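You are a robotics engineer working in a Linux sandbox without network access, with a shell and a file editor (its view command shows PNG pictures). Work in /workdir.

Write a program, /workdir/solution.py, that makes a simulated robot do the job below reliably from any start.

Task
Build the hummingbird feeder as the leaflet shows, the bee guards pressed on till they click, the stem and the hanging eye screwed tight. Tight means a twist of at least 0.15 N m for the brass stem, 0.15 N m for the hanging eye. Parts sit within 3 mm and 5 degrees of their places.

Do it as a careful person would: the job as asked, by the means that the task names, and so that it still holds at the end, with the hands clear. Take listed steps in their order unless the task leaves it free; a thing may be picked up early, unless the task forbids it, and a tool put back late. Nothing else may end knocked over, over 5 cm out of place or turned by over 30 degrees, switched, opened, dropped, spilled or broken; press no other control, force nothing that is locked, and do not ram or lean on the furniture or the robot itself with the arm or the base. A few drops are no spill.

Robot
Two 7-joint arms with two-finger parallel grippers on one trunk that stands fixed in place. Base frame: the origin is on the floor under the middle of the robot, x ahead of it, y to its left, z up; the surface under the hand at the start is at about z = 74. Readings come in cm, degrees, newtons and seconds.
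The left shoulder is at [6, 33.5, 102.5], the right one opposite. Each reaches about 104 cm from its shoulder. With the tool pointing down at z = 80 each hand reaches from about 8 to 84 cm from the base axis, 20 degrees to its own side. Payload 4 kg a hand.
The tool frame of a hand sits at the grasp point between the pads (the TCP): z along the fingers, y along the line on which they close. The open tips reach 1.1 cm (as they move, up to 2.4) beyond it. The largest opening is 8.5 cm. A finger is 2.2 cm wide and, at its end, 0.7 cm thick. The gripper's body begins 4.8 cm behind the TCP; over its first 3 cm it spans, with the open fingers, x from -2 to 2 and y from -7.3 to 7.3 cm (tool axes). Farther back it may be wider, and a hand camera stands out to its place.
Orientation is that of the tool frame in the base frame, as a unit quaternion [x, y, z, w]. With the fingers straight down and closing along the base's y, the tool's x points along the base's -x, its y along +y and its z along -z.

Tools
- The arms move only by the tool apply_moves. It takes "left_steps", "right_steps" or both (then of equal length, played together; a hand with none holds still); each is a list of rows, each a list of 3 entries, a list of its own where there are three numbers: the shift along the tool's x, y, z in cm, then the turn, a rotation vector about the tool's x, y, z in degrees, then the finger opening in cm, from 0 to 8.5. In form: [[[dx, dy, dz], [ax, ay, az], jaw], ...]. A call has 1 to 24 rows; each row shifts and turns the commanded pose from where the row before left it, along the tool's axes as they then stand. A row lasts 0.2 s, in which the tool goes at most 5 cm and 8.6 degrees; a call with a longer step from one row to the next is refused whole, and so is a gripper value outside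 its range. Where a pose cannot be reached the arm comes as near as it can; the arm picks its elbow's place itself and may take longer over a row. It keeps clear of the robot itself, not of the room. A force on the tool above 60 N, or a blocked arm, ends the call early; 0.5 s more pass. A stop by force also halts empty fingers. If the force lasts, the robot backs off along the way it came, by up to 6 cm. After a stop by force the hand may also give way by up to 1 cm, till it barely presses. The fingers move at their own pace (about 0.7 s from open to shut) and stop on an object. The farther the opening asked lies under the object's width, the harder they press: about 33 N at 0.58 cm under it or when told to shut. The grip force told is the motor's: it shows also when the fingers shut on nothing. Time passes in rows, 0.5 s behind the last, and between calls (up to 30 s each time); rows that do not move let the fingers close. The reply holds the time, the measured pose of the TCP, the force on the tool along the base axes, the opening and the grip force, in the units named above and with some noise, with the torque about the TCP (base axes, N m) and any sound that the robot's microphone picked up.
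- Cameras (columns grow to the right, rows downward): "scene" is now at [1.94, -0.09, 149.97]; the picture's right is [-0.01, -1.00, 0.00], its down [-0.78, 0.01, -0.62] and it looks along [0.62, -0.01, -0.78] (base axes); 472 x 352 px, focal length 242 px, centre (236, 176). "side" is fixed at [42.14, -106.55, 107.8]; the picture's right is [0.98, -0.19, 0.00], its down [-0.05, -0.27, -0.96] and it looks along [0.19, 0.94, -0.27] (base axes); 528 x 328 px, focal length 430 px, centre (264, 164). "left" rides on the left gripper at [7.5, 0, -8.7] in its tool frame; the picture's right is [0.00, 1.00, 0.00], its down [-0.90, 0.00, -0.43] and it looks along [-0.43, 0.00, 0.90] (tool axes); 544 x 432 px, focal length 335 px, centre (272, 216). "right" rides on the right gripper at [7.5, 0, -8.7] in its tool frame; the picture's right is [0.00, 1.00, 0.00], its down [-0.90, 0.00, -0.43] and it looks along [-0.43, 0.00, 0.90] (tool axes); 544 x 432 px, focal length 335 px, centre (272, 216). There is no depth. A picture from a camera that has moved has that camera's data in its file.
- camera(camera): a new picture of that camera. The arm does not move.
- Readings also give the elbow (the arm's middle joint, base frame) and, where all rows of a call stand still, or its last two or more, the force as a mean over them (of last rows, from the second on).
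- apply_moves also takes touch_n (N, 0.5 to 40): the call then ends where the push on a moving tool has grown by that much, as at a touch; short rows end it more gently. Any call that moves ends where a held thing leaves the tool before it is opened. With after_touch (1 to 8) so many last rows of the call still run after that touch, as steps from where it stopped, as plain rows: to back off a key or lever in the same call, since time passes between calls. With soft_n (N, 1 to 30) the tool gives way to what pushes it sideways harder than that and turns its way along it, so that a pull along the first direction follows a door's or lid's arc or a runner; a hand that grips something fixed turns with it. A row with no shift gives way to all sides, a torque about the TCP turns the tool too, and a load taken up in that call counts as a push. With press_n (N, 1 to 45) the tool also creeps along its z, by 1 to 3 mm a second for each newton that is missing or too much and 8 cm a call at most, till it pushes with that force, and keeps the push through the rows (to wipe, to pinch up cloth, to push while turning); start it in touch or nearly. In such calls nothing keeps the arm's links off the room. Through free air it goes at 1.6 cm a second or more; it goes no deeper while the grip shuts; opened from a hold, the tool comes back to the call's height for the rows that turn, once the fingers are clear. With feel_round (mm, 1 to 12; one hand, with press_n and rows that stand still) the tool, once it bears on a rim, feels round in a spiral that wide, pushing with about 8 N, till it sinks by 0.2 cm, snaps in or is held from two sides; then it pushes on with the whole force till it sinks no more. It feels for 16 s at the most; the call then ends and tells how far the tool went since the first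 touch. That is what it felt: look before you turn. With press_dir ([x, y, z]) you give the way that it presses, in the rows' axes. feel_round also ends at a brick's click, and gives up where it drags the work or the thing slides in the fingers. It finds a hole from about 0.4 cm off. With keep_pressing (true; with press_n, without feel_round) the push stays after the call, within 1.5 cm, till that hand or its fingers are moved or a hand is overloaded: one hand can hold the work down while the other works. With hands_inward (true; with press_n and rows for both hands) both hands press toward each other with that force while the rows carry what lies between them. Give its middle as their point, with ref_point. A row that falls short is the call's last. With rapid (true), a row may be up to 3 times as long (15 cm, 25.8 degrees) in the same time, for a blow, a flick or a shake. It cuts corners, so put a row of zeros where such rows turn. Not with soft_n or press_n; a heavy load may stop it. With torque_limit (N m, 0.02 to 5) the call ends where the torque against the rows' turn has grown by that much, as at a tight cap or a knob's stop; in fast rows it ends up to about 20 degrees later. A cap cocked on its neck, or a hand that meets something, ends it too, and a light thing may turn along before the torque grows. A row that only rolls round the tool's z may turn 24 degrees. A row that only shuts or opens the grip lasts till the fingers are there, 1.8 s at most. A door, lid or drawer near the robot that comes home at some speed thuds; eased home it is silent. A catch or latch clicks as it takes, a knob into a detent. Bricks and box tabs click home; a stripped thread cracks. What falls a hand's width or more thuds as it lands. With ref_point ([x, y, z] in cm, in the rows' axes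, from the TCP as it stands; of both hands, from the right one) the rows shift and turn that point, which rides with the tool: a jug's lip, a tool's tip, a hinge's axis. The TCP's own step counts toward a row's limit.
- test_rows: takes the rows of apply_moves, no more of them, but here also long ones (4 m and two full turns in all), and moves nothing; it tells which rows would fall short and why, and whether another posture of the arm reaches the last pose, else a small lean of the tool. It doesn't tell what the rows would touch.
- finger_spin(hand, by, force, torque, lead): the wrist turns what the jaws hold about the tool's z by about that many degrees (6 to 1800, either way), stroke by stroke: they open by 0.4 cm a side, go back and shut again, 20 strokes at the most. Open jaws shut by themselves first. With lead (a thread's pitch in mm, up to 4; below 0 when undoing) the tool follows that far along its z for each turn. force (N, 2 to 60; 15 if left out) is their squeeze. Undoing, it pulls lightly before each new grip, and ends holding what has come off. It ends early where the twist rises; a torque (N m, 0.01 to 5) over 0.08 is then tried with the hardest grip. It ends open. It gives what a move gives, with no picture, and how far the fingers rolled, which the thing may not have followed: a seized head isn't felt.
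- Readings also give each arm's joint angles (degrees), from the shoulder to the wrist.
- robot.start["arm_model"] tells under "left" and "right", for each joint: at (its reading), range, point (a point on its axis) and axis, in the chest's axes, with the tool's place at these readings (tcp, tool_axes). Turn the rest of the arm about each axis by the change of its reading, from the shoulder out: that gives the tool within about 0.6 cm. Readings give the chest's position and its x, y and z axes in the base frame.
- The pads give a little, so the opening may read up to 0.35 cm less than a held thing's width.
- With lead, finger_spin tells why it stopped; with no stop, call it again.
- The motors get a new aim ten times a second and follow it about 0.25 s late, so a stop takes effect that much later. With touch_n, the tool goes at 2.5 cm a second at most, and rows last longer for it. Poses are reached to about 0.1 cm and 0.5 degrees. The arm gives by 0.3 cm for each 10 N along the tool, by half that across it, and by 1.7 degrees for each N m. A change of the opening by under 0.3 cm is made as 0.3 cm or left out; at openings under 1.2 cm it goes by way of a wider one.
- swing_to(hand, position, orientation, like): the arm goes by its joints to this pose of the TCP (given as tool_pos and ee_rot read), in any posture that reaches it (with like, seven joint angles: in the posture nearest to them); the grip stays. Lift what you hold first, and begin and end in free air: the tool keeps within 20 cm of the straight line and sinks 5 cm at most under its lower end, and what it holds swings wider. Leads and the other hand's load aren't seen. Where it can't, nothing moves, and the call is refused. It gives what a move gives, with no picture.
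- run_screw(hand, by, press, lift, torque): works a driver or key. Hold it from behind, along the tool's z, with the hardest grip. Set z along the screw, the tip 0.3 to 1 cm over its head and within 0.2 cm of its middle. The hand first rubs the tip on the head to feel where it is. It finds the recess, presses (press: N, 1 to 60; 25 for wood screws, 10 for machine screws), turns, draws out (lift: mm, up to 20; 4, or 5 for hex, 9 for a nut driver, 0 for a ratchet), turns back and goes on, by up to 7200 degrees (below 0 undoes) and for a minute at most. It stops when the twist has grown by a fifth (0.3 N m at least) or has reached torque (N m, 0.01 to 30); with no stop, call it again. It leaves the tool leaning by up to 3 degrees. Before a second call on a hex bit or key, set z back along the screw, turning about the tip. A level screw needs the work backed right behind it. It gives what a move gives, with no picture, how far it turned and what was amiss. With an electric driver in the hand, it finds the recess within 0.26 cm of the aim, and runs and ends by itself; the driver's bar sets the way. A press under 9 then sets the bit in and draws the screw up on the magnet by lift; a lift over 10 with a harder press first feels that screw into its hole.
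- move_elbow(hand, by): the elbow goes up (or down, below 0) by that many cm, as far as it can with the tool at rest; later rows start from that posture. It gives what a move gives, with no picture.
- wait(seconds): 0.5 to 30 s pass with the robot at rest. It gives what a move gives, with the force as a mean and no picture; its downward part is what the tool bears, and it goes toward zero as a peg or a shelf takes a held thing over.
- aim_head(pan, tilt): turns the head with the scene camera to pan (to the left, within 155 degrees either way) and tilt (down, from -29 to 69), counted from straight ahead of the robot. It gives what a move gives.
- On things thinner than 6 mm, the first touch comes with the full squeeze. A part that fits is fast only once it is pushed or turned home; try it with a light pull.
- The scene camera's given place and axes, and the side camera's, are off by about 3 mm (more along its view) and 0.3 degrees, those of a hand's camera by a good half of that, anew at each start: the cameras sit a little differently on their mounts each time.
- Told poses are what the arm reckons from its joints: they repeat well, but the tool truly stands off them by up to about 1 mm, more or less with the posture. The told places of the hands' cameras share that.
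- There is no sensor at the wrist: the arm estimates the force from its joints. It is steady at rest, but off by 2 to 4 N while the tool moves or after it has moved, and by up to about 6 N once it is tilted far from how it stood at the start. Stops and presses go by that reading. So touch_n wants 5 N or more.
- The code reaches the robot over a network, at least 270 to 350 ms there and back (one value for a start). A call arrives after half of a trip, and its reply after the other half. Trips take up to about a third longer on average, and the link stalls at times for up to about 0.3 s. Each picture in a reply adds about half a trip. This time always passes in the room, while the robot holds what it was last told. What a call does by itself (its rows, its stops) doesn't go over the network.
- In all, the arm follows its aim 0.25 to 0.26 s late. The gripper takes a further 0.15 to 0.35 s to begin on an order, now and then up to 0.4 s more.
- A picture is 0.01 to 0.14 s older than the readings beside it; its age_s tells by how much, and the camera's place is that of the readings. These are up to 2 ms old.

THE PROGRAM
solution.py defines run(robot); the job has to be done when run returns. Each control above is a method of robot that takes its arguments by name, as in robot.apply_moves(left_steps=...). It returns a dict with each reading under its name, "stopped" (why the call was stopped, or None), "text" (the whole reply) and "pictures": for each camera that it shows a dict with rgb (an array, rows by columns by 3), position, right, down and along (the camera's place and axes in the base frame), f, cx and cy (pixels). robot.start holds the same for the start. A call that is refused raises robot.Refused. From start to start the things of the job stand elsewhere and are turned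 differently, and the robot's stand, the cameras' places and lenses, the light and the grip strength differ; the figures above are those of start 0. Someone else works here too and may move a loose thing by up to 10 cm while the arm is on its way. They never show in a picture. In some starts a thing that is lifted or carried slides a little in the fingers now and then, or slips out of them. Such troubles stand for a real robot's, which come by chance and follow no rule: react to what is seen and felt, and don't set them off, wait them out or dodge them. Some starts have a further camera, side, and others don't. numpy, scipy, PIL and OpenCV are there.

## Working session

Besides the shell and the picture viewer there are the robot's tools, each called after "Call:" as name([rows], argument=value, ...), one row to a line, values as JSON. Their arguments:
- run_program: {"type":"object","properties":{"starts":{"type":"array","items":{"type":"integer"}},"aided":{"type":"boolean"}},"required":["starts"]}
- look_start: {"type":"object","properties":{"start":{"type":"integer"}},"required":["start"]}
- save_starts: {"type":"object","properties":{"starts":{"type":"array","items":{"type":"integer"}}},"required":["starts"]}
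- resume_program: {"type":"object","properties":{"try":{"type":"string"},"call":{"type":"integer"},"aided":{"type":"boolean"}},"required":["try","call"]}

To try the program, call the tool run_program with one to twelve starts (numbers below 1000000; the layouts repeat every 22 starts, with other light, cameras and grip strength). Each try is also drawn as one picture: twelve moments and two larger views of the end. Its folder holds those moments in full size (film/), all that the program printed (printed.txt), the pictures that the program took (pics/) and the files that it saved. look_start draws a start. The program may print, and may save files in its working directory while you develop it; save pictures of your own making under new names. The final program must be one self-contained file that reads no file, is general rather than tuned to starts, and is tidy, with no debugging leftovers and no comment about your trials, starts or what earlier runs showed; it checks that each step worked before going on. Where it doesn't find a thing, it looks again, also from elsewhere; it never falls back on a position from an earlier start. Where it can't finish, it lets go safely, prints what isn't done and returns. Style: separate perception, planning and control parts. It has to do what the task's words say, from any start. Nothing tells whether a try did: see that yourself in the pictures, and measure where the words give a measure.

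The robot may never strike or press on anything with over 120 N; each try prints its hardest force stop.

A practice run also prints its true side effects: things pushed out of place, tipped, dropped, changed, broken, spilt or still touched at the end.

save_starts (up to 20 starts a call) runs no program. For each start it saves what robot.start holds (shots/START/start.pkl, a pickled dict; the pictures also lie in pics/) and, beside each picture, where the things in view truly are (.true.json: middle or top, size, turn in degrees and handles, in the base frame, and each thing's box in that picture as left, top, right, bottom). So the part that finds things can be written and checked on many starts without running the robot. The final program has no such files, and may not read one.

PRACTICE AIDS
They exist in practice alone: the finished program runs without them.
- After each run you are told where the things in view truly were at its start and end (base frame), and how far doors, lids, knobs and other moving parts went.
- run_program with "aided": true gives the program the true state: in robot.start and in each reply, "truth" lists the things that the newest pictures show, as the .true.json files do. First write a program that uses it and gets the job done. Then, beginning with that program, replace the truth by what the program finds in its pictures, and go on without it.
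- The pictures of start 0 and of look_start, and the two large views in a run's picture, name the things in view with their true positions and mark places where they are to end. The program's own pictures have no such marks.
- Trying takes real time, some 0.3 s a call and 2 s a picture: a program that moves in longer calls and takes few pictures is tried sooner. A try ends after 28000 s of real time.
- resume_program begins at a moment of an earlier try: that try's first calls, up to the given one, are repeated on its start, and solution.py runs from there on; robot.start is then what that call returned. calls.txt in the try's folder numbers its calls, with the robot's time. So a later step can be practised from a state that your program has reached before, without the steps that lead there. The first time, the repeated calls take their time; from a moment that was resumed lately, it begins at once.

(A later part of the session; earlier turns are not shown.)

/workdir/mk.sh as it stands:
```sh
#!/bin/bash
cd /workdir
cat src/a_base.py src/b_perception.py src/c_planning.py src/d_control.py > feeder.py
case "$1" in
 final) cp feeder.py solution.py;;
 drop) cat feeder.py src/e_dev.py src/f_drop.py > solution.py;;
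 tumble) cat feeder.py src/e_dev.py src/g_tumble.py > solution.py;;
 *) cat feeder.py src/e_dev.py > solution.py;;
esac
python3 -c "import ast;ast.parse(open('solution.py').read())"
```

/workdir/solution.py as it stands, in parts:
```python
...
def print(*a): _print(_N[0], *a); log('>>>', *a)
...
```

```bash
cd /workdir; sed -n 1,420p src/b_perception.py
```

```text
# ======================================================================================
# Perception
# ======================================================================================

COLOUR = {"dish": "pale", "ring": "red", "cover": "red", "moat": "red",
          "flower": "white", "guard": "gold", "stem": "gold", "eye": "gold"}
COUNT = {kind: 5 if kind in ("flower", "guard") else 1 for kind in COLOUR}
SPAN = {"dish": (11, 24), "ring": (13, 28), "cover": (11, 22), "moat": (4, 10),
        "flower": (2.2, 5), "guard": (1.1, 3.2), "stem": (2.4, 16), "eye": (2.4, 10)}
HOLES = {"flower": (1.2, 0.45, 0.9), "cover": (BOSS_TOP, 0.35, 0.8), "moat": (2.8, 0.35, 0.65)}
PORT_DOT = (0.15, 0.33)
ROSETTE = 0.31
STEM_OVER_RED = [drum(1.3, 1.25, 1.4)] + SHAPES["stem"][1:]  # the nut's side mirrors the cover
FALLEN_TILTS = {"stem": (95.4,), "eye": (103,), "guard": (90, 180), "moat": (86.4, 180), "flower": (90, 180)}


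def grow(mask, pixels):
    kernel = cv2.getStructuringElement(cv2.MORPH_ELLIPSE, (2 * pixels + 1,) * 2)
    return cv2.dilate(mask.astype(np.uint8), kernel) > 0


def sample(image, pixels, order=1):
    return ndimage.map_coordinates(image, [pixels[..., 1], pixels[..., 0]], order=order, mode="nearest")


def edge_distance(mask):
    """Pixels from the mask's edge, negative inside."""
    inside = mask.astype(np.uint8)
    return (cv2.distanceTransform(1 - inside, cv2.DIST_L2, 3).clip(0, 200)
            - cv2.distanceTransform(inside, cv2.DIST_L2, 3).clip(0, 200) + inside - 0.5)


def peak_of(grid, values, radius):
    """The middle of the highest peak of values on a grid, and its height."""
    peak, best = values.max(), grid[np.unravel_index(values.argmax(), values.shape)]
    weights = np.maximum(values - peak + 0.3 * abs(peak) + 1e-6, 0) * (gap(grid, best) < radius)
    return (grid * weights[..., None]).sum(axis=(0, 1)) / weights.sum(), peak


def camera_pose(picture):
    pose = shift(picture["position"])
    pose[:3, :3] = np.transpose([picture["right"], picture["down"], picture["along"]])
    return pose


def chroma(rgb):
    """Logarithms of red and of blue over green."""
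    log = np.log(rgb + 10)
    return log[..., 0] - log[..., 1], log[..., 2] - log[..., 1]


def table_colour(picture):
    rgb = picture["rgb"].astype(np.float32)
    red, blue = chroma(rgb)
    return np.median(rgb[(red + blue < -0.15) & (abs(red - blue) < 0.25) & (rgb[..., 1] > 50)], axis=0)


class View:
    """A picture from a hand's camera, sorted by colour, with the camera's corrected place."""

    def __init__(self, picture, tool, width, table, mount_error=(0, 0, 0)):
        self.tool = tool
        self.axes = np.array([picture["right"], picture["down"], picture["along"]], float)
        self.eye = np.array(picture["position"], float) + tool[:3, :3] @ mount_error
        self.focal = picture["f"]
        self.centre = np.array([picture["cx"], picture["cy"]]) - 0.5
        self.rgb = cv2.GaussianBlur(picture["rgb"].astype(np.float32), (0, 0), 0.6)
        self.size = self.rgb.shape[:2]
        red, blue = chroma(self.rgb)
        table_red, table_blue = chroma(table)
        light = self.rgb.max(axis=2) / table.max()
        gold = (blue < table_blue - 0.18) & (red < -1.2 * blue)
        ruddy = (red > 0.3) & ~gold
        green = (red + blue < 0.55 * (table_red + table_blue)) & ~gold & (light > 0.2)
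        white = ~(gold | ruddy | green) & (light > 0.3)
        self.masks = {"gold": gold, "red": ruddy, "white": white, "pale": white | gold,
                      "table": green, "dark": light < 0.55}
        self.hidden = grow(self.draw([box(*b) for b in finger_boxes(width)], tool), 2)

    def without(self, covered):
        """This view with further pixels counted as hidden."""
        view = copy.copy(self)
        view.hidden = self.hidden | covered
        return view

    def behind(self, part):
        """This view with what a part covers counted as hidden."""
        return self.without(grow(self.draw(part.shape, part.pose), 4))

    def crop(self, low, high):
        """The part of this view between two corners, and its window in the whole."""
        low, high = np.maximum(low, 0).astype(int), np.maximum(high, 0).astype(int)
        window = np.s_[low[1]:high[1], low[0]:high[0]]
        view = copy.copy(self)
        view.centre, view.rgb, view.hidden = self.centre - low, self.rgb[window], self.hidden[window]
        view.masks = {name: mask[window] for name, mask in self.masks.items()}
        view.size = view.hidden.shape
        return view, window

    def project(self, points):
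        local = (np.asarray(points) - self.eye) @ self.axes.T
        return self.centre + self.focal * local[..., :2] / np.maximum(local[..., 2:], 0.5)

    def scale(self, point):
        """Pixels to the centimetre at a point."""
        return self.focal / np.linalg.norm(point - self.eye)

    def on_level(self, pixels, height):
        offsets = (np.asarray(pixels, float) - self.centre) / self.focal
        rays = offsets @ self.axes[:2] + self.axes[2]
        return self.eye + rays * (height - self.eye[2]) / np.minimum(rays[..., 2:], -0.02)

    def clear(self, pixels):
        """Which of these pixels lie in the picture and are not covered."""
        inside = ((pixels > 1) & (pixels < np.array(self.size[::-1]) - 2)).all(axis=-1)
        return inside & ~sample(self.hidden, pixels, 0)

    def hulls(self, shape, pose):
        """For each piece of a shape, the corners on its outline: in the part's frame and as pixels."""
        points = np.vstack(shape)
        pixels = self.project(carry(pose, points)).astype(np.float32)
        ends = np.cumsum([0] + [len(piece) for piece in shape])
        for first, last in zip(ends, ends[1:]):
            order = first + cv2.convexHull(pixels[first:last], returnPoints=False)[:, 0]
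            yield points[order], pixels[order]

    def draw(self, shape, pose):
        image = np.zeros(self.size, np.uint8)
        for _, pixels in self.hulls(shape, pose):
            cv2.fillConvexPoly(image, np.round(pixels * 16).astype(np.int32), 1, shift=4)
        return image > 0

    def outline(self, shape, pose):
        """Points of a shape, in its own frame, that make up the uncovered part of its silhouette here."""
        starts, ends, lengths = [], [], []
        for corners, pixels in self.hulls(shape, pose):
            starts.append(corners)
            ends.append(np.roll(corners, -1, axis=0))
            lengths.append(np.linalg.norm(np.roll(pixels, -1, axis=0) - pixels, axis=1))
        starts, ends = np.vstack(starts), np.vstack(ends)
        walked = np.r_[0, np.cumsum(np.minimum(np.concatenate(lengths), 300))]
        edge, share = np.divmod(np.interp(np.arange(0.01, walked[-1], 1.5), walked, np.arange(len(walked))), 1)
        edge = edge.astype(int)
        points = starts[edge] + share[:, None] * (ends[edge] - starts[edge])
        inner = ~grow(~self.draw(shape, pose), 1)
        pixels = self.project(carry(pose, points))
        return points[self.clear(pixels) & ~sample(inner, pixels, 0)]

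    def share_seen(self, shape, pose):
        return self.clear(self.project(carry(pose, np.vstack(shape)))).mean()

    def overlap(self, shape, pose, mask):
        drawn = self.draw(shape, pose) & ~self.hidden
        return (drawn & mask).sum() / max(1, (drawn | mask & ~self.hidden).sum())

    def fit(self, shape, pose, mask, *freedom, **options):
        return fit_shape([(self, mask)], shape, pose, *freedom, **options)

    def shades(self, points):
        """The logarithms of red, green and blue at these points."""
        return np.log([sample(self.rgb[..., channel], self.project(points)) + 10 for channel in range(3)])

    def level_patch(self, image, point, reach, pitch):
        """A level square about a point: its grid, the image's values there, and which of them count."""
        steps = np.arange(-round(reach / pitch), round(reach / pitch) + 1) * pitch
        grid = point + steps[:, None, None] * X + steps[None, :, None] * Y
        pixels = self.project(grid).astype(np.float32)
        values = cv2.remap(image.astype(np.float32), pixels, None, cv2.INTER_LINEAR, borderMode=cv2.BORDER_REPLICATE)
        return grid, values, self.clear(pixels)

    def spot_contrast(self, point, radius, rim, reach):
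        """How much darker than its rim a level disc is, for every place about a point."""
        pitch = 0.04
        grid, colours, clear = self.level_patch(self.rgb, point, reach + rim, pitch)
        near = np.arange(-round(rim / pitch), round(rim / pitch) + 1) * pitch
        distance, bearing = np.hypot(near[:, None], near), np.arctan2(near[:, None], near)

        def mean(kernel):
            return cv2.filter2D(np.log(colours + 15), -1, kernel / kernel.sum())

        band = (distance > radius + pitch) & (distance <= rim)
        sides = np.array([mean(band & (np.cos(bearing - angle) > 0.7)) for angle in np.arange(6) * np.pi / 3])
        contrast = ((sides.min(axis=0) + sides.mean(axis=0)) / 2 - mean(distance <= radius)).max(axis=2)
        return grid, np.where(clear & (gap(grid, point) <= reach), contrast, -1)

    def dark_spot(self, point, radius, rim, reach):
        """The middle of the darkest level disc near a point, and its contrast."""
        return peak_of(*self.spot_contrast(point, radius, rim, reach), radius)

    def rosette(self, point, reach):
        """The middle of a level pattern of six dots round a seventh near a point, and its contrast."""
        pitch = 0.03
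        grid, shade, clear = self.level_patch(np.log(self.rgb[..., 0] + 15), point, reach + 0.6, pitch)
        dots = cv2.GaussianBlur(shade, (0, 0), 0.13 / pitch) - cv2.GaussianBlur(shade, (0, 0), 0.04 / pitch)
        contrast = np.full(dots.shape, -1.0)
        for spin in range(0, 60, 10):
            offsets = [0 * X] + [ROSETTE / pitch * heading(spin + 60 * k) for k in range(6)]
            seven = np.array([np.roll(dots, -np.round(offset[:2]).astype(int), (0, 1)) for offset in offsets])
            contrast = np.maximum(contrast, (seven.mean(axis=0) + seven.min(axis=0)) / 2)
        return peak_of(grid, np.where(clear & (gap(grid, point) <= reach), contrast, -1), 0.12)

    def share(self, colour, points):
        """The share of these points that shows a colour; None where most of them are hidden."""
        pixels = self.project(points)
        clear = self.clear(pixels)
        return sample(self.masks[colour], pixels[clear], 0).mean() if clear.mean() > 0.5 else None


def fit_shape(sights, shape, pose, shifts=(X, Y), turns=(), reach=4.0, pivot=(0, 0, 0)):
    """Moves a shape along and about the given axes till its silhouettes lie on the edges of (view, mask) pairs.

    Returns the pose and how well the silhouettes have found edges, from 0 to 1.
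    """
    views, distances = [view for view, _ in sights], [edge_distance(mask) for _, mask in sights]
    shifts = np.reshape(shifts, (-1, 3))
    still = np.zeros(len(shifts) + len(turns))

    def moved(amounts):
        result = pose
        for axis, amount in zip(turns, amounts[len(shifts):]):
            result = turn(axis, 15 * amount, carry(pose, pivot)) @ result
        return shift(amounts[:len(shifts)] @ shifts) @ result

    def misses(amounts):
        now = moved(amounts)
        return np.concatenate([sample(distance, view.project(carry(now, points)))
                               for view, distance, points in zip(views, distances, outlines)]).astype(float)

    def slopes(amounts):
        steps = 0.02 * np.eye(len(amounts))
        return np.array([misses(amounts + step) - misses(amounts - step) for step in steps]).T / 0.04

    for scale in (reach, max(1.5, reach / 3), 0.8):
        outlines = [view.outline(shape, pose) for view in views]
        if sum(map(len, outlines)) < 8:
            return pose, 0.0
        best = least_squares(misses, still, slopes, loss="cauchy", f_scale=scale, max_nfev=15, ftol=1e-3)
        pose = moved(best.x)
    return pose, 1 - np.mean(np.minimum(abs(best.fun) / max(3, 0.25 * views[0].scale(place_of(pose))), 1))


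def mount_error(view, width):
    """How far the camera sits off its told place, judged by the open fingertips (tool axes)."""
    side, end = width / 2, finger_end(width)
    profile = [(1.07, end - 3.75)] + [(0.52 + 0.55 * x, end - 0.55 + 0.55 * z)
                                      for x, z, _ in map(heading, (0, 30, 60, 90))]
    pads = [np.vstack([box([-x, x], [sign * side, sign * (side + 0.7)], [z]) for x, z in profile])
            for sign in (1, -1)]
    column, row = view.project(carry(view.tool, [1.1, side + 0.75, end]))
    rows, columns = np.indices(view.size)
    tips = copy.copy(view)
    tips.hidden = (rows > row + 100) | (rows > row + 12) & (abs(columns - view.centre[0]) > column - view.centre[0])
    dark = view.masks["dark"] & ~view.masks["red"] & ~view.masks["gold"]
    pose, quality = tips.fit(pads, view.tool, dark, (X, Y, Z), reach=8)
    return -place_of(inverse(view.tool) @ pose), quality


@dataclass(eq=False)
class Part:
    """A part at a pose, with how well its shape fitted the picture and how finely that showed it."""
    kind: str
    pose: np.ndarray
    quality: float = 1.0
    detail: float = 0.0

    @property
    def shape(self):
        return SHAPES[self.kind]

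    @property
    def points(self):
        return carry(self.pose, CLOUD[self.kind])

    @property
    def middle(self):
        return carry(self.pose, HEIGHT[self.kind] / 2 * Z)

    @property
    def bottom(self):
        return self.points[:, 2].min()

    @property
    def standing(self):
        return self.kind in BIG or tilt_of(self.pose) < 25

    @property
    def inverted(self):
        return tilt_of(self.pose) > 155

    @property
    def lying(self):
        return not (self.standing or self.inverted)

    def levelled(self):
        """This part as it would rest on the table, in the nearest attitude that it can keep there."""
        tilt = tilt_of(self.pose)
        usual = min((0, *FALLEN_TILTS.get(self.kind, ())), key=lambda usual: abs(usual - tilt))
        turned = Part(self.kind, turn(heading(azimuth(self.pose[:3, 2]) + 90), usual - tilt, self.middle) @ self.pose)
        return Part(self.kind, shift((TABLE - turned.bottom) * Z) @ turned.pose)


def resting(kind, place, tilt, direction):
    """The pose of a part that rests with its middle over a place and its axis tipped toward a direction."""
    pose = turn(Z, direction) @ turn(Y, tilt) @ shift(-HEIGHT[kind] / 2 * Z)
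    return shift([place[0], place[1], TABLE - carry(pose, np.vstack(SHAPES[kind]))[:, 2].min()]) @ pose


def attitudes(kind):
    """The (tilt, direction) pairs to try for a loose part."""
    spins = {"eye": (0, 45, 90, 135), "flower": (0, 24, 48)}.get(kind, (0,))
    return [(tilt, direction) for tilt in (0, *FALLEN_TILTS.get(kind, ()))
            for direction in (range(0, 360, 20) if tilt % 180 else spins)]


def find_round(view, colour, point, reach, weight):
    """The middle of a level round thing within some reach of a point; weight rates its colour at each radius."""
    pitch = 0.15
    grid, shown, clear = view.level_patch(view.masks[colour], point, reach + 12, pitch)
    near = np.arange(-76, 77) * pitch
    kernel = weight(np.hypot(near[:, None], near)).astype(np.float32)
    votes = cv2.filter2D(shown * clear, -1, kernel) * (gap(grid, point) < reach)
    return grid[np.unravel_index(votes.argmax(), votes.shape)]


def find_dish(view, place):
    """The dish near a place, also where the perch ring lies across it."""
    def weight(radius):
        return (radius < 7.5) - 2 * (abs(radius - 9.5) < 0.8)

    view = view.without(grow(view.masks["red"], 2))
    middle = find_round(view, "pale", place + 2.4 * Z, 14, weight)
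    return Part("dish", *view.fit(DISH_BODY, upright(middle, TABLE), view.masks["pale"]))


def find_ring(view, guess, reach=14):
    """The perch ring within some reach of a guessed pose, at that height and turned as its spokes are."""
    def weight(radius):
        return (abs(radius - PERCH_RADIUS) < 0.3) - 0.6 * (abs(abs(radius - PERCH_RADIUS) - 0.8) < 0.3)

    middle = find_round(view, "red", carry(guess, PERCH_HEIGHT * Z), reach, weight)
    pose, quality = view.fit(PERCH, upright(middle, guess[2, 3], azimuth(guess[:3, 0])), view.masks["red"], reach=2)
    spins = np.arange(-36, 36, 1.0)
    spokes = [[radius * heading(spin + 72 * k) + 1.2 * Z for k in range(5) for radius in (8.9, 9.15, 9.4)]
              for spin in spins]
    pixels = view.project(carry(pose, spokes))
    clear = view.clear(pixels)
    score = (clear * (sample(view.masks["red"], pixels, 0) - 0.4)).sum(axis=1)
    spin = spins[np.argmax(ndimage.gaussian_filter1d(score, 1.5, mode="wrap"))] if score.max() > 1 else 0
    return Part("ring", pose @ turn(Z, spin), quality * (view.share_seen(PERCH, pose) > 0.2))


def settle(view, kind, pose, mask, reach=4.0):
    """Fits a resting part to a blob."""
    shape = SHAPES[kind]
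    if kind == "ring":
        pose, reach = find_ring(view, pose, 6).pose, 2
    round_one = kind in ("dish", "cover", "stem", "guard", "moat") and abs(pose[2, 2]) > 0.9
    pose, quality = view.fit(shape, pose, mask, turns=() if round_one else (Z,), reach=reach,
                             pivot=HEIGHT[kind] / 2 * Z)
    explained = grow(view.draw(shape, pose), 1 + int(view.scale(place_of(pose)) / 12))
    return Part(kind, pose, quality * explained[mask].mean())


def by_its_mark(view, part):
    """The pose of a level part by the hole or the dots in its upper face; None if they aren't seen."""
    top = carry(part.pose, HEIGHT[part.kind] * Z)
    if part.kind == "guard":
        mark, contrast = view.rosette(top, 0.7)
    else:
        top = carry(part.pose, HOLES[part.kind][0] * Z * part.standing)
        mark, contrast = view.dark_spot(top, *HOLES[part.kind][1:], 0.9)
    return shift(mark - top) @ part.pose if contrast > (0.085 if part.kind == "guard" else 0.13) else None


def facing(view, part):
    """How squarely a part turns its top to the camera, from 1 down to -1 for its foot."""
    return part.pose[:3, 2] @ unit(view.eye - part.middle)


def shows_foot(view, flower):
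    """Whether the upper face of a flower is its round foot, which ends well within the reach of its petals."""
    inner, outer = (view.shades(circle(radius, HEIGHT["flower"] / 2, flower.middle, 60)) for radius in (1.0, 1.42))
    return np.percentile(abs(inner - outer).max(axis=0), 30) > 0.12


def wrong_end(view, part):
    """Whether a moat belies its pose: its mouth has a rim much brighter than what lies within, its foot has none."""
    if part.kind != "moat" or abs(facing(view, part)) < 0.3:
        return False
    mouth = facing(view, part) > 0
    circles = (carry(part.pose, circle(radius, 2.55 * mouth)) for radius in (1.5, 2.2, 2.3, 2.4))
    within, *rims = (np.median(view.shades(points)[0]) for points in circles)
    return (max(rims) > within + 0.27) != mouth


def marks_agree(view, part):
    """How well the dark places on a guard agree with its dots or its bore, from -1 to 1; 0 from the side."""
    scale, body = view.scale(part.middle), ~grow(~view.draw(part.shape, part.pose), 1)
    shade = (view.rgb[..., 0] + 10) * body
    disc = cv2.getStructuringElement(cv2.MORPH_ELLIPSE, (int(scale) | 1,) * 2)
    dark = body * np.maximum(0.85 - shade / np.maximum(cv2.morphologyEx(shade, cv2.MORPH_CLOSE, disc), 1), 0)
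    end, depth = (HEIGHT["guard"], 0.1) if facing(view, part) > 0 else (0, 0.4)
    due = depth * body * view.draw([circle(0.44, end)], part.pose)
    dark, due = (cv2.GaussianBlur(image.astype(np.float32), (0, 0), 0.14 * scale) for image in (dark, due))
    agreement = 4 * (dark * due).sum() / ((dark ** 2).sum() + (due ** 2).sum() + 1e-6) - 1
    return agreement * np.clip(4 * abs(facing(view, part)) - 1.6, 0, 1)


def sharpen(view, part):
    """Corrects the pose of a part by its clearest feature, and rates it lower where that is missing."""
    kind, pose, quality = part.kind, part.pose, part.quality
    if wrong_end(view, part):
        quality /= 2
    if kind == "guard" and view.scale(part.middle) > 12:
        quality += 0.12 * marks_agree(view, part)
    if kind == "guard" and part.standing:
        marked = by_its_mark(view, part)
        if marked is not None:
```

```bash
cd /workdir; ./mk.sh final; awk 'length>120{print FILENAME": "FNR": "length}' solution.py; python3 - <<'E'
import ast,re,collections
s=open('solution.py').read(); t=ast.parse(s)
names=collections.Counter(re.findall(r'[A-Za-z_]\w*',s))
defs=[]
for n in ast.walk(t):
    if isinstance(n,(ast.FunctionDef,ast.ClassDef)): defs.append(n.name)
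    if isinstance(n,(ast.Import,ast.ImportFrom)): defs+= [a.asname or a.name for a in n.names]
for n in t.body:
    if isinstance(n,ast.Assign):
        for x in ast.walk(n.targets[0]):
            if isinstance(x,ast.Name): defs.append(x.id)
print('once:',[d for d in defs if names[d]<2])
# unused locals / args
for f in ast.walk(t):
    if isinstance(f,ast.FunctionDef):
        st={x.id for x in ast.walk(f) if isinstance(x,ast.Name) and isinstance(x.ctx,ast.Store)}|{a.arg for a in f.args.args}
        ld={x.id for x in ast.walk(f) if isinstance(x,ast.Name) and isinstance(x.ctx,ast.Load)}
        u=st-ld-{'_','self'}
        if u: print(f.name,u)
attrs=collections.Counter(x.attr for x in ast.walk(t) if isinstance(x,ast.Attribute) and isinstance(x.ctx,ast.Load))
print([x.attr for x in ast.walk(t) if isinstance(x,ast.Attribute) and isinstance(x.ctx,ast.Store) and not attrs[x.attr]])
E
grep -n -i -E "trial|start [0-9]|run [0-9]|debug|todo|truth|pickle|open\(" solution.py; grep -n "#" solution.py; wc -l solution.py; md5sum solution.py
```

```text
once: ['run']
[]
20:# ======================================================================================
21:# Models
22:# ======================================================================================
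90:# A shape is a list of convex pieces, each given by its corner points.  A part's frame has its
91:# origin in the middle of its foot and z along its axis.
161:# Heights of a part's foot above the table: where it meets what it goes on, and where it ends.
196:# ======================================================================================
197:# Perception
198:# ======================================================================================
208:STEM_OVER_RED = [drum(1.3, 1.25, 1.4)] + SHAPES["stem"][1:]  # the nut's side mirrors the cover
1006:        if kind == "flower" and not stray.lying:  # its shaded foot makes a level flower seem to lean
1012:# ======================================================================================
1013:# Planning
1014:# ======================================================================================
1603:# ======================================================================================
1604:# Control
1605:# ======================================================================================
1623:MISHAPS = (Trouble, ValueError, IndexError, cv2.error)  # a poor picture can make a fit break down
1803:    # ---- getting about
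1834:    # ---- looking
1899:    # ---- handling loose parts
1948:            # The cover rests on something, so it has to be laid flat before it is fitted.
2065:    # ---- fitting
2181:    # ---- screwing
2295:    # ---- the whole
2370 solution.py
58d984f8aecf661edd5d9963f64259d2  solution.py
```

```bash
cd /workdir; sed -n 420,816p src/b_perception.py
```

```text
        if marked is not None:
            return Part(kind, marked, quality + 0.15)
        quality *= 0.75 if view.scale(part.middle) > 16 else 1
    if kind == "flower" and not part.lying:
        marked = by_its_mark(view, part)
        if marked is not None and shows_foot(view, Part(kind, marked)) == part.inverted:
            return Part(kind, marked, 1.4 * quality)
        quality *= 0.6
    if kind == "dish":
        by_rod, rod_quality = view.fit(ROD, pose, view.masks["gold"])
        if view.share_seen(ROD, pose) == 1 and rod_quality > 0.55 and gap(place_of(by_rod), place_of(pose)) < 1.5:
            return Part(kind, by_rod, max(quality, 0.7))
        quality *= 0.6
    return Part(kind, pose, quality)


def identify(view, blob, kinds):
    """The part, of one of these kinds, that best explains a blob."""
    pixels = np.argwhere(blob)[:, ::-1]
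    spots = view.on_level(cv2.convexHull(pixels)[:, 0], TABLE + 1)
    span = 2 * cv2.minEnclosingCircle(spots[:, :2].astype(np.float32))[1]
    middle = (pixels.min(axis=0) + pixels.max(axis=0)) / 2
    guesses = []
    for kind in (kind for kind in kinds if SPAN[kind][0] < span < SPAN[kind][1]):
        parts = []
        for tilt, direction in attitudes(kind):
            height = Part(kind, resting(kind, (0, 0), tilt, direction)).middle[2]
            place = view.on_level(middle, height) if span < 11 else (spots.min(axis=0) + spots.max(axis=0)) / 2
            parts.append(Part(kind, resting(kind, place, tilt, direction)))
        parts.sort(key=lambda part: -view.overlap(part.shape, part.pose, blob))
        lying = [part for part in parts if part.lying]
        tries = [*[part for part in parts if part.standing][:1], *[part for part in parts if part.inverted][:1],
                 *lying[:2], *[part for part in lying if part.pose[:3, 2] @ lying[0].pose[:3, 2] < -0.5][:2]]
        guesses += [sharpen(view, settle(view, kind, part.pose, blob, max(4, np.ptp(pixels) / 20))) for part in tries]
    lead = 0.04 if view.scale(spots[0]) > 13 else 0.2
    return max(guesses, default=None, key=lambda part: part.quality + lead * (
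        part.lying if part.kind in THREAD_TRAVEL else part.standing))


def find_parts(view):
    """The loose parts that lie on the table in this view."""
    found = []
    for colour in ("red", "pale", "white", "gold"):
        mask = (view.masks[colour] & ~view.hidden).astype(np.uint8)
        if colour in ("pale", "white"):
            mask = cv2.morphologyEx(mask, cv2.MORPH_OPEN, np.ones((3, 3), np.uint8))
        count, labels, stats, middles = cv2.connectedComponentsWithStats(grow(mask, 1).astype(np.uint8))
        labels *= mask
        steep = gap(view.on_level(middles, TABLE), view.eye) < 1.6 * (view.eye[2] - TABLE) + 6
        for label in (label for label in range(1, count) if stats[label, 4] > 70 and steep[label]):
            corner, extent = stats[label, :2], stats[label, 2:4]
            near, window = view.crop(corner - 12 - extent // 3, corner + extent + 12 + extent // 3)
            blob = labels[window] == label
            filled = ndimage.binary_fill_holes(blob)
            rim = grow(filled, 5) & ~grow(filled, 3) & ~near.hidden
            if near.masks["table"][rim].sum() <= 0.6 * rim.sum():
                continue
            kinds = [kind for kind in COLOUR if COLOUR[kind] == colour]
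            part = identify(near, filled if colour in ("pale", "white") else blob, kinds)
            if part and part.quality > 0.5:
                seen = view.share_seen(part.shape, part.pose)
                if seen > (0.55 if part.kind in BIG else 0.9):
                    part.quality *= seen
                    found.append(part)
    return found


def measure_held(view, part):
    """The pose of a part between the fingers, free to have shifted on the level; None if it isn't made out."""
    if part.kind in (*HOLES, "guard") and part.standing:
        return by_its_mark(view, part)
    if part.kind == "flower":
        return None
    shapes = {"dish": [ROD], "stem": [part.shape, STEM_OVER_RED]}.get(part.kind, [part.shape])
    mask = view.masks["gold" if part.kind == "dish" else COLOUR[part.kind]]
    guess = find_ring(view, part.pose, 2).pose if part.kind == "ring" else part.pose
    pose, quality = max((view.fit(shape, guess, mask, reach=6) for shape in shapes), key=lambda fit: fit[1])
    return pose if quality > 0.4 else None


def has_slid(view, part):
    """Whether a held part has moved in the fingers; one that sinks seems to come toward the camera."""
    pose = measure_held(view, part)
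    if pose is None:
        return True
    moved = place_of(pose) - place_of(part.pose)
    return moved @ view.tool[:3, 0] > 0.22 or np.linalg.norm(moved) > 0.55


class Feeder:
    """What has been built so far: where it stands and how it is turned (port 0 lies on its x)."""

    def __init__(self, place):
        self.pose = upright(place, TABLE)
        self.fitted = {"dish": np.eye(4)}
        self.ports = [0] * 5

    @property
    def place(self):
        return place_of(self.pose)

    def seat(self, kind, port=None):
        offset = 0 * X if port is None else PORT_RADIUS * heading(72 * port)
        return self.pose @ shift(offset + SEAT[kind] * Z)

    def part(self, kind):
        return Part(kind, self.pose @ self.fitted[kind])

    def add(self, kind, pose=None, port=None):
        """Enters a part on its seat, turned as in the given pose."""
        if port is None:
            spin = 0 if pose is None else azimuth(pose[:3, 0]) - azimuth(self.pose[:3, 0])
            self.fitted[kind] = shift(SEAT[kind] * Z) @ turn(Z, spin * (kind != "cover"))
        else:
            self.ports[port] += 1

    def drop(self, kind, port):
        if port is None:
            del self.fitted[kind]
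        else:
            self.ports[port] -= 1

    def count(self, kind):
        return sum(part.kind == kind for part in self.parts())

    def free_ports(self, kind):
        if kind not in ON_PORT:
            return [None]
        return [port for port, count in enumerate(self.ports) if count == ON_PORT.index(kind)]

    def marks(self, port):
        """The points that have to be seen to find a port or the axis."""
        if port is None:
            return carry(self.pose, np.vstack(self.brass()))
        return carry(self.seat("cover", port), circle(0.6, PORT_TOP))

    def parts(self):
        return [self.part(kind) for kind in self.fitted] + [
            Part(kind, self.seat(kind, port)) for port, count in enumerate(self.ports) for kind in ON_PORT[:count]]

    def room_to(self, part):
        """How far a part is from the feeder's outline, as seen from above."""
        return gap(part.points, self.place).min() - max(RADIUS[kind] for kind in self.fitted)

    def silhouette(self, view):
        shapes = [carry(part.pose, piece) for part in self.parts() if part.kind != "ring" for piece in part.shape]
        if "ring" in self.fitted:
            shapes.append(carry(self.pose, drum(PERCH_RADIUS + 0.3, 2.5, 3.1)))
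        return grow(view.draw(shapes, np.eye(4)), 4)

    def correct(self, pose):
        """Takes a better pose of the dish and the cover, with the ring left where it was seen."""
        if "ring" in self.fitted:
            self.fitted["ring"] = inverse(pose) @ self.part("ring").pose
        self.pose = pose

    def follow(self, view):
        """Finds the feeder again: by the perch ring once that is on, and then by the brass on its axis."""
        if "ring" in self.fitted:
            ring = find_ring(view, self.part("ring").pose)
            if ring.quality < 0.45:
                return self.centre_on_brass(view, 1.0)
            self.pose = ring.pose @ inverse(self.fitted["ring"])
            self.centre_on_brass(view, 0.35)
            return True
        if self.centre_on_brass(view, 1.0):
            return True
        dish = find_dish(view, self.place)
        if dish.quality > 0.5 and gap(dish.middle, self.place) > 0.5:
            self.pose = dish.pose
        return self.centre_on_brass(view, 1.5)

    def brass(self):
        """The shape of the thread that stands out on top, in the feeder's frame."""
        top = max(self.fitted, key=lambda kind: self.fitted[kind][2, 3])
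        if top == "stem":
            return [carry(self.fitted[top], piece) for piece in SHAPES[top][2:]]
        if top == "moat":
            return [drum(0.25, SEAT["eye"], ENTRY["eye"])]
        return [drum(0.25, SEAT["stem"], ENTRY["stem"])] if top == "cover" else ROD

    def centre_on_brass(self, view, limit):
        if "eye" in self.fitted or view.share_seen(self.brass(), self.pose) < 0.95:
            return False
        pose, quality = view.fit(self.brass(), self.pose, view.masks["gold"], reach=6)
        if quality < 0.55 or gap(place_of(pose), self.place) > limit:
            return False
        self.correct(pose)
        return True

    def find_ports(self, view):
        """Turns the feeder's frame to the ports, by their dots, flowers and guards; tells whether they were seen."""
        spins = azimuth(self.pose[:3, 0]) + np.arange(-36, 36, 0.5)
        spots = self.place + [[PORT_RADIUS * heading(spin + 72 * port) for port in range(5)] for spin in spins]
        grid, contrast = view.spot_contrast(self.place + (SEAT["cover"] + PORT_TOP) * Z, *PORT_DOT, PORT_RADIUS + 0.4)
        cells = (spots - grid[0, 0]) / (grid[1, 1] - grid[0, 0] + Z)
        dots = sample(ndimage.gaussian_filter(ndimage.maximum_filter(contrast.clip(0), 5), 2), cells[..., 1::-1])

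        def showing(kind, radius, height):
            pixels = view.project(spots[:, :, None] + circle(radius, SEAT[kind] + height))
            return (sample(view.masks[COLOUR[kind]], pixels, 0) & view.clear(pixels)).mean(axis=2)

        tops = np.where(np.equal(self.ports, 2), showing("guard", 0.7, 0.8), np.minimum(dots / 0.15, 1))
        score = ndimage.gaussian_filter1d((tops + showing("flower", 1.2, 1.2)).mean(axis=1), 3, mode="wrap")
        seen = score.max() > np.median(score) + 0.18
        if seen:
            self.correct(upright(self.place, TABLE, spins[score.argmax()]))
        return seen

    def find_eye(self, view):
        """Sees which way the eye's ring faces; tells whether it was seen."""
        guesses = [self.seat("eye") @ turn(Z, spin) for spin in range(0, 180, 30)]
        fits = [view.fit(SHAPES["eye"][1:], pose, view.masks["gold"], (Z,), (Z,)) for pose in guesses]
        pose, quality = max(fits, key=lambda fit: fit[1])
        self.add("eye", pose)
        return quality > 0.45

    def port_place(self, view, port):
        """Where a port's dot is seen, or else where it should be."""
        self.find_ports(view)
        top = self.seat("cover", port)[:3, 3] + PORT_TOP * Z
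        dot, contrast = view.dark_spot(top, *PORT_DOT, 0.4)
        return dot if contrast > 0.12 else top

    def port_shows(self, view, port):
        """How many parts a port is seen to bear; None where it is hidden."""
        tall = [carry(part.pose, piece) for part in self.parts() if part.kind in ("stem", "moat", "eye")
                for piece in part.shape]
        view = view.without(grow(view.draw(tall, np.eye(4)), 2)) if tall else view
        gold = view.share("gold", carry(self.seat("guard", port), circle(0.6, 1.3)))
        white = view.share("white", carry(self.seat("flower", port), circle(1.2, 1.2)))
        if gold is None or white is None:
            return None
        return 2 if gold > 0.7 else int(white > 0.6)

    def shows(self, view, kind, port):
        """Whether a part is seen on its seat."""
        if kind == "ring":
            ring = find_ring(view, self.part("ring").pose, 3)
            if not self.centre_on_brass(view, 1.5) or ring.quality < 0.6 or gap(ring.middle, self.place) > 0.3:
                return False
            self.fitted["ring"] = inverse(self.pose) @ ring.pose
            return True
        if not self.follow(view):
            return False
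        if port is not None:
            self.find_ports(view)
            return self.port_shows(view, port) == self.ports[port]
        if kind == "moat":
            return (view.share("red", carry(self.seat("moat"), circle(0.65, 0.1))) or 0) > 0.75
        if kind == "stem":
            return self.centre_on_brass(view, 0.6)
        return self.find_ports(view) if kind == "cover" else self.find_eye(view)


class Scene:
    """What is known of the table top: the loose parts, the feeder, and the other things on it."""

    CELLS = np.stack(np.meshgrid(np.arange(15.0, 116), np.arange(-85.0, 86), [TABLE], indexing="ij"), -1)[:, :, 0]

    def __init__(self):
        self.loose = []
        self.feeder = None
        self.viewed = np.zeros(self.CELLS.shape[:2], bool)
        self.bare = self.viewed.copy()
        self.room = np.zeros(self.CELLS.shape[:2])
        self.foreign = np.zeros((0, 3))
        self.failed_grasps = []

    def known(self, kind):
        return [part for part in self.loose if part.kind == kind]

    def needed(self, kind):
        return COUNT[kind] - (self.feeder.count(kind) if self.feeder else 0)

    def missing(self, kind):
        """Whether a part of this kind is neither fitted nor known to lie somewhere."""
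        return len(self.known(kind)) < self.needed(kind)

    def likeliest(self, kind):
        """The best seen parts of a kind, as many as are still needed."""
        return sorted(self.known(kind), key=lambda part: -part.quality)[:self.needed(kind)]

    def remove(self, part):
        self.loose = [old for old in self.loose if old.kind != part.kind or gap(old.middle, part.middle) > 1.5]

    def note(self, view):
        """Brings the loose parts within reach up to date with a view, and gives those seen in it."""
        if self.feeder:
            view = view.without(self.feeder.silhouette(view))
        self.loose = [part for part in self.loose if (view.share("table", part.points) or 0) < 0.9]
        seen = [part for part in find_parts(view)
                if gap(part.middle, SHOULDERS).min() < REACH and not (self.feeder and self.feeder.room_to(part) < 0)]
        for part in seen:
            part.detail = part.quality * view.scale(part.middle)
            same = [old for old in self.loose
                    if gap(old.middle, part.middle) < (6 if old.kind == part.kind and old.kind in BIG else 1.5)]
            if not any(old.detail > part.detail and gap(old.middle, part.middle) < 1 for old in same):
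                self.loose = [old for old in self.loose if old not in same] + [part]
        return seen

    def chart(self, view):
        pixels = view.project(self.CELLS)
        clear = view.clear(pixels)
        self.viewed |= clear
        self.bare |= clear & sample(view.masks["table"], pixels, 0)

    def finish_chart(self):
        """Works out the free table top; what stands on it and is no part counts as tall."""
        top = self.bare.copy()
        for part in self.loose:
            top |= gap(self.CELLS, part.middle) < RADIUS[part.kind] + 2
        labels, _ = ndimage.label(ndimage.binary_opening(top))
        top = ndimage.binary_fill_holes(labels == np.bincount(labels[labels > 0]).argmax())
        hull = cv2.convexHull(cv2.findNonZero(top.astype(np.uint8)))
        within = cv2.fillConvexPoly(np.zeros(top.shape, np.uint8), hull, 1) > 0
        foreign = ndimage.binary_opening(within & self.viewed & ~top, np.ones((3, 3)))
        edge = self.CELLS[foreign & ~ndimage.binary_erosion(foreign)]
        self.foreign = (edge + np.arange(1, 34, 2)[:, None, None] * Z).reshape(-1, 3)
        self.room = ndimage.distance_transform_edt(np.pad(top, 1))[1:-1, 1:-1]
        self.loose = [part for part in self.loose if self.room_at(part.middle[None]) > 1.5]

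    def room_at(self, spots):
        """How far within the free table top these spots are."""
        return sample(self.room, (spots - self.CELLS[0, 0])[..., 1::-1])

    def beyond_table(self, view):
        """The pixels that don't show the table top or what is on it."""
        return self.room_at(view.on_level(np.indices(view.size)[::-1].transpose(1, 2, 0), TABLE)) < 2.5

    def relief(self, view, colour):
        """For each pixel, the top of the known piece that covers it, and whether that piece may show the colour."""
        parts = self.feeder.parts() + [part for part in self.loose if self.feeder.room_to(part) < 22]
        pieces = [(carry(part.pose, piece), COLOUR[part.kind]) for part in parts for piece in part.shape]
        tops, alike = np.zeros(view.size), np.zeros(view.size, bool)
        for piece, own in sorted(pieces, key=lambda pair: pair[0][:, 2].max()):
            covered = view.draw([piece], np.eye(4))
            tops[covered] = piece[:, 2].max()
            alike[covered] = own in (colour, "gold") or own == "pale" and colour != "red"
        return tops, grow(alike, 3)

    def obstacles(self, but=()):
        """Points of everything on the table, but for the given loose parts and kinds of fitted parts."""
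        parts = [part for part in self.loose if part not in but]
        parts += [part for part in (self.feeder.parts() if self.feeder else []) if part.kind not in but]
        return np.vstack([self.foreign] + [part.points for part in parts])


def carve(views, masks, reliefs, place, reach, ceiling):
    """The largest lump of space about the feeder that shows in two of the masks and is not seen to be empty."""
    across, up = np.arange(-reach, reach, 0.3), np.arange(0.3, ceiling, 0.3)
    cells = place + np.stack(np.meshgrid(across, across, up, indexing="ij"), -1)
    votes, empty = np.zeros(cells.shape[:3], int), gap(cells, place) > np.where(up < 8, reach, 6)
    for view, mask, (tops, alike) in zip(views, masks, reliefs):
        pixels = view.project(cells)
        exposed = view.clear(pixels) & ~sample(alike, pixels, 0) & (sample(tops, pixels, 0) < cells[..., 2])
        shown = sample(grow(mask, 2), pixels, 0)
        votes += exposed & shown
        empty |= exposed & ~shown
    labels, count = ndimage.label((votes >= 2) & ~empty)
    weights = ndimage.sum_labels(np.maximum(votes - 1.7, 0), labels, np.arange(count + 1)) * (np.arange(count + 1) > 0)
    return cells[labels == weights.argmax()] if weights.max() > 30 else None


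def find_stray(scene, views, kind):
    """A part that has come down on or beside the feeder, by views from several sides; None if there is none."""
    shape, core = SHAPES[kind], CLOUD[kind].mean(axis=0)
    views = [view.without(scene.beyond_table(view)) for view in views]
    reliefs = [scene.relief(view, COLOUR[kind]) for view in views]
    masks = [ndimage.binary_opening(view.masks[COLOUR[kind]] & ~alike & ~view.hidden)
             for view, (_, alike) in zip(views, reliefs)]
    lump = carve(views, masks, reliefs, scene.feeder.place, 16 + 1.3 * RADIUS[kind], SEAT[kind] + 4.5)
    if lump is None:
        return None
    centre = (lump.min(axis=0) + lump.max(axis=0)) / 2 if kind == "ring" else lump.mean(axis=0)
    sights = [(view.without(grow(alike | (tops > centre[2] + 0.3), 2)), mask & grow(view.draw([lump], np.eye(4)), 4))
              for view, mask, (tops, alike) in zip(views, masks, reliefs)]

    def agreement(pose):
        return np.mean([view.overlap(shape, pose, mask) - wrong_end(view, Part(kind, pose)) / 2
                        for view, mask in sights])

    poses = [shift(centre) @ turn(Z, direction) @ turn(Y, tilt) @ shift(-core) for tilt, direction in attitudes(kind)]
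    poses = poses[:1] + sorted(poses[1:], key=agreement)[-4:]
    fits = [fit_shape(sights, shape, pose, (X, Y, Z), (X, Y, Z), 3 * RADIUS[kind], core) for pose in poses]
    fits += [fit_shape(sights, shape, pose @ turn(X, 180, core), (X, Y, Z), (X, Y, Z), 2, core)
             for pose, _ in fits if kind == "moat"]
    stray = Part(kind, *max(fits, key=lambda fit: fit[1] + agreement(fit[0])))
    if kind in BIG:
        stray.pose = max((stray.pose @ turn(Z, spin) for spin in range(0, 72, 4)), key=agreement)
    on_cover = "cover" in scene.feeder.fitted and gap(stray.points, scene.feeder.place).max() < 8.5
    support = TABLE + on_cover * (SEAT["cover"] + PLATE_TOP)
    if stray.bottom < support + {"moat": 0.2, "flower": 0.8}.get(kind, 0.5):
        if kind == "flower" and not stray.lying:  # its shaded foot makes a level flower seem to lean
            stray.pose = stray.levelled().pose
        stray.pose = shift((support - stray.bottom) * Z) @ stray.pose
    return stray if stray.quality > 0.35 else None
```

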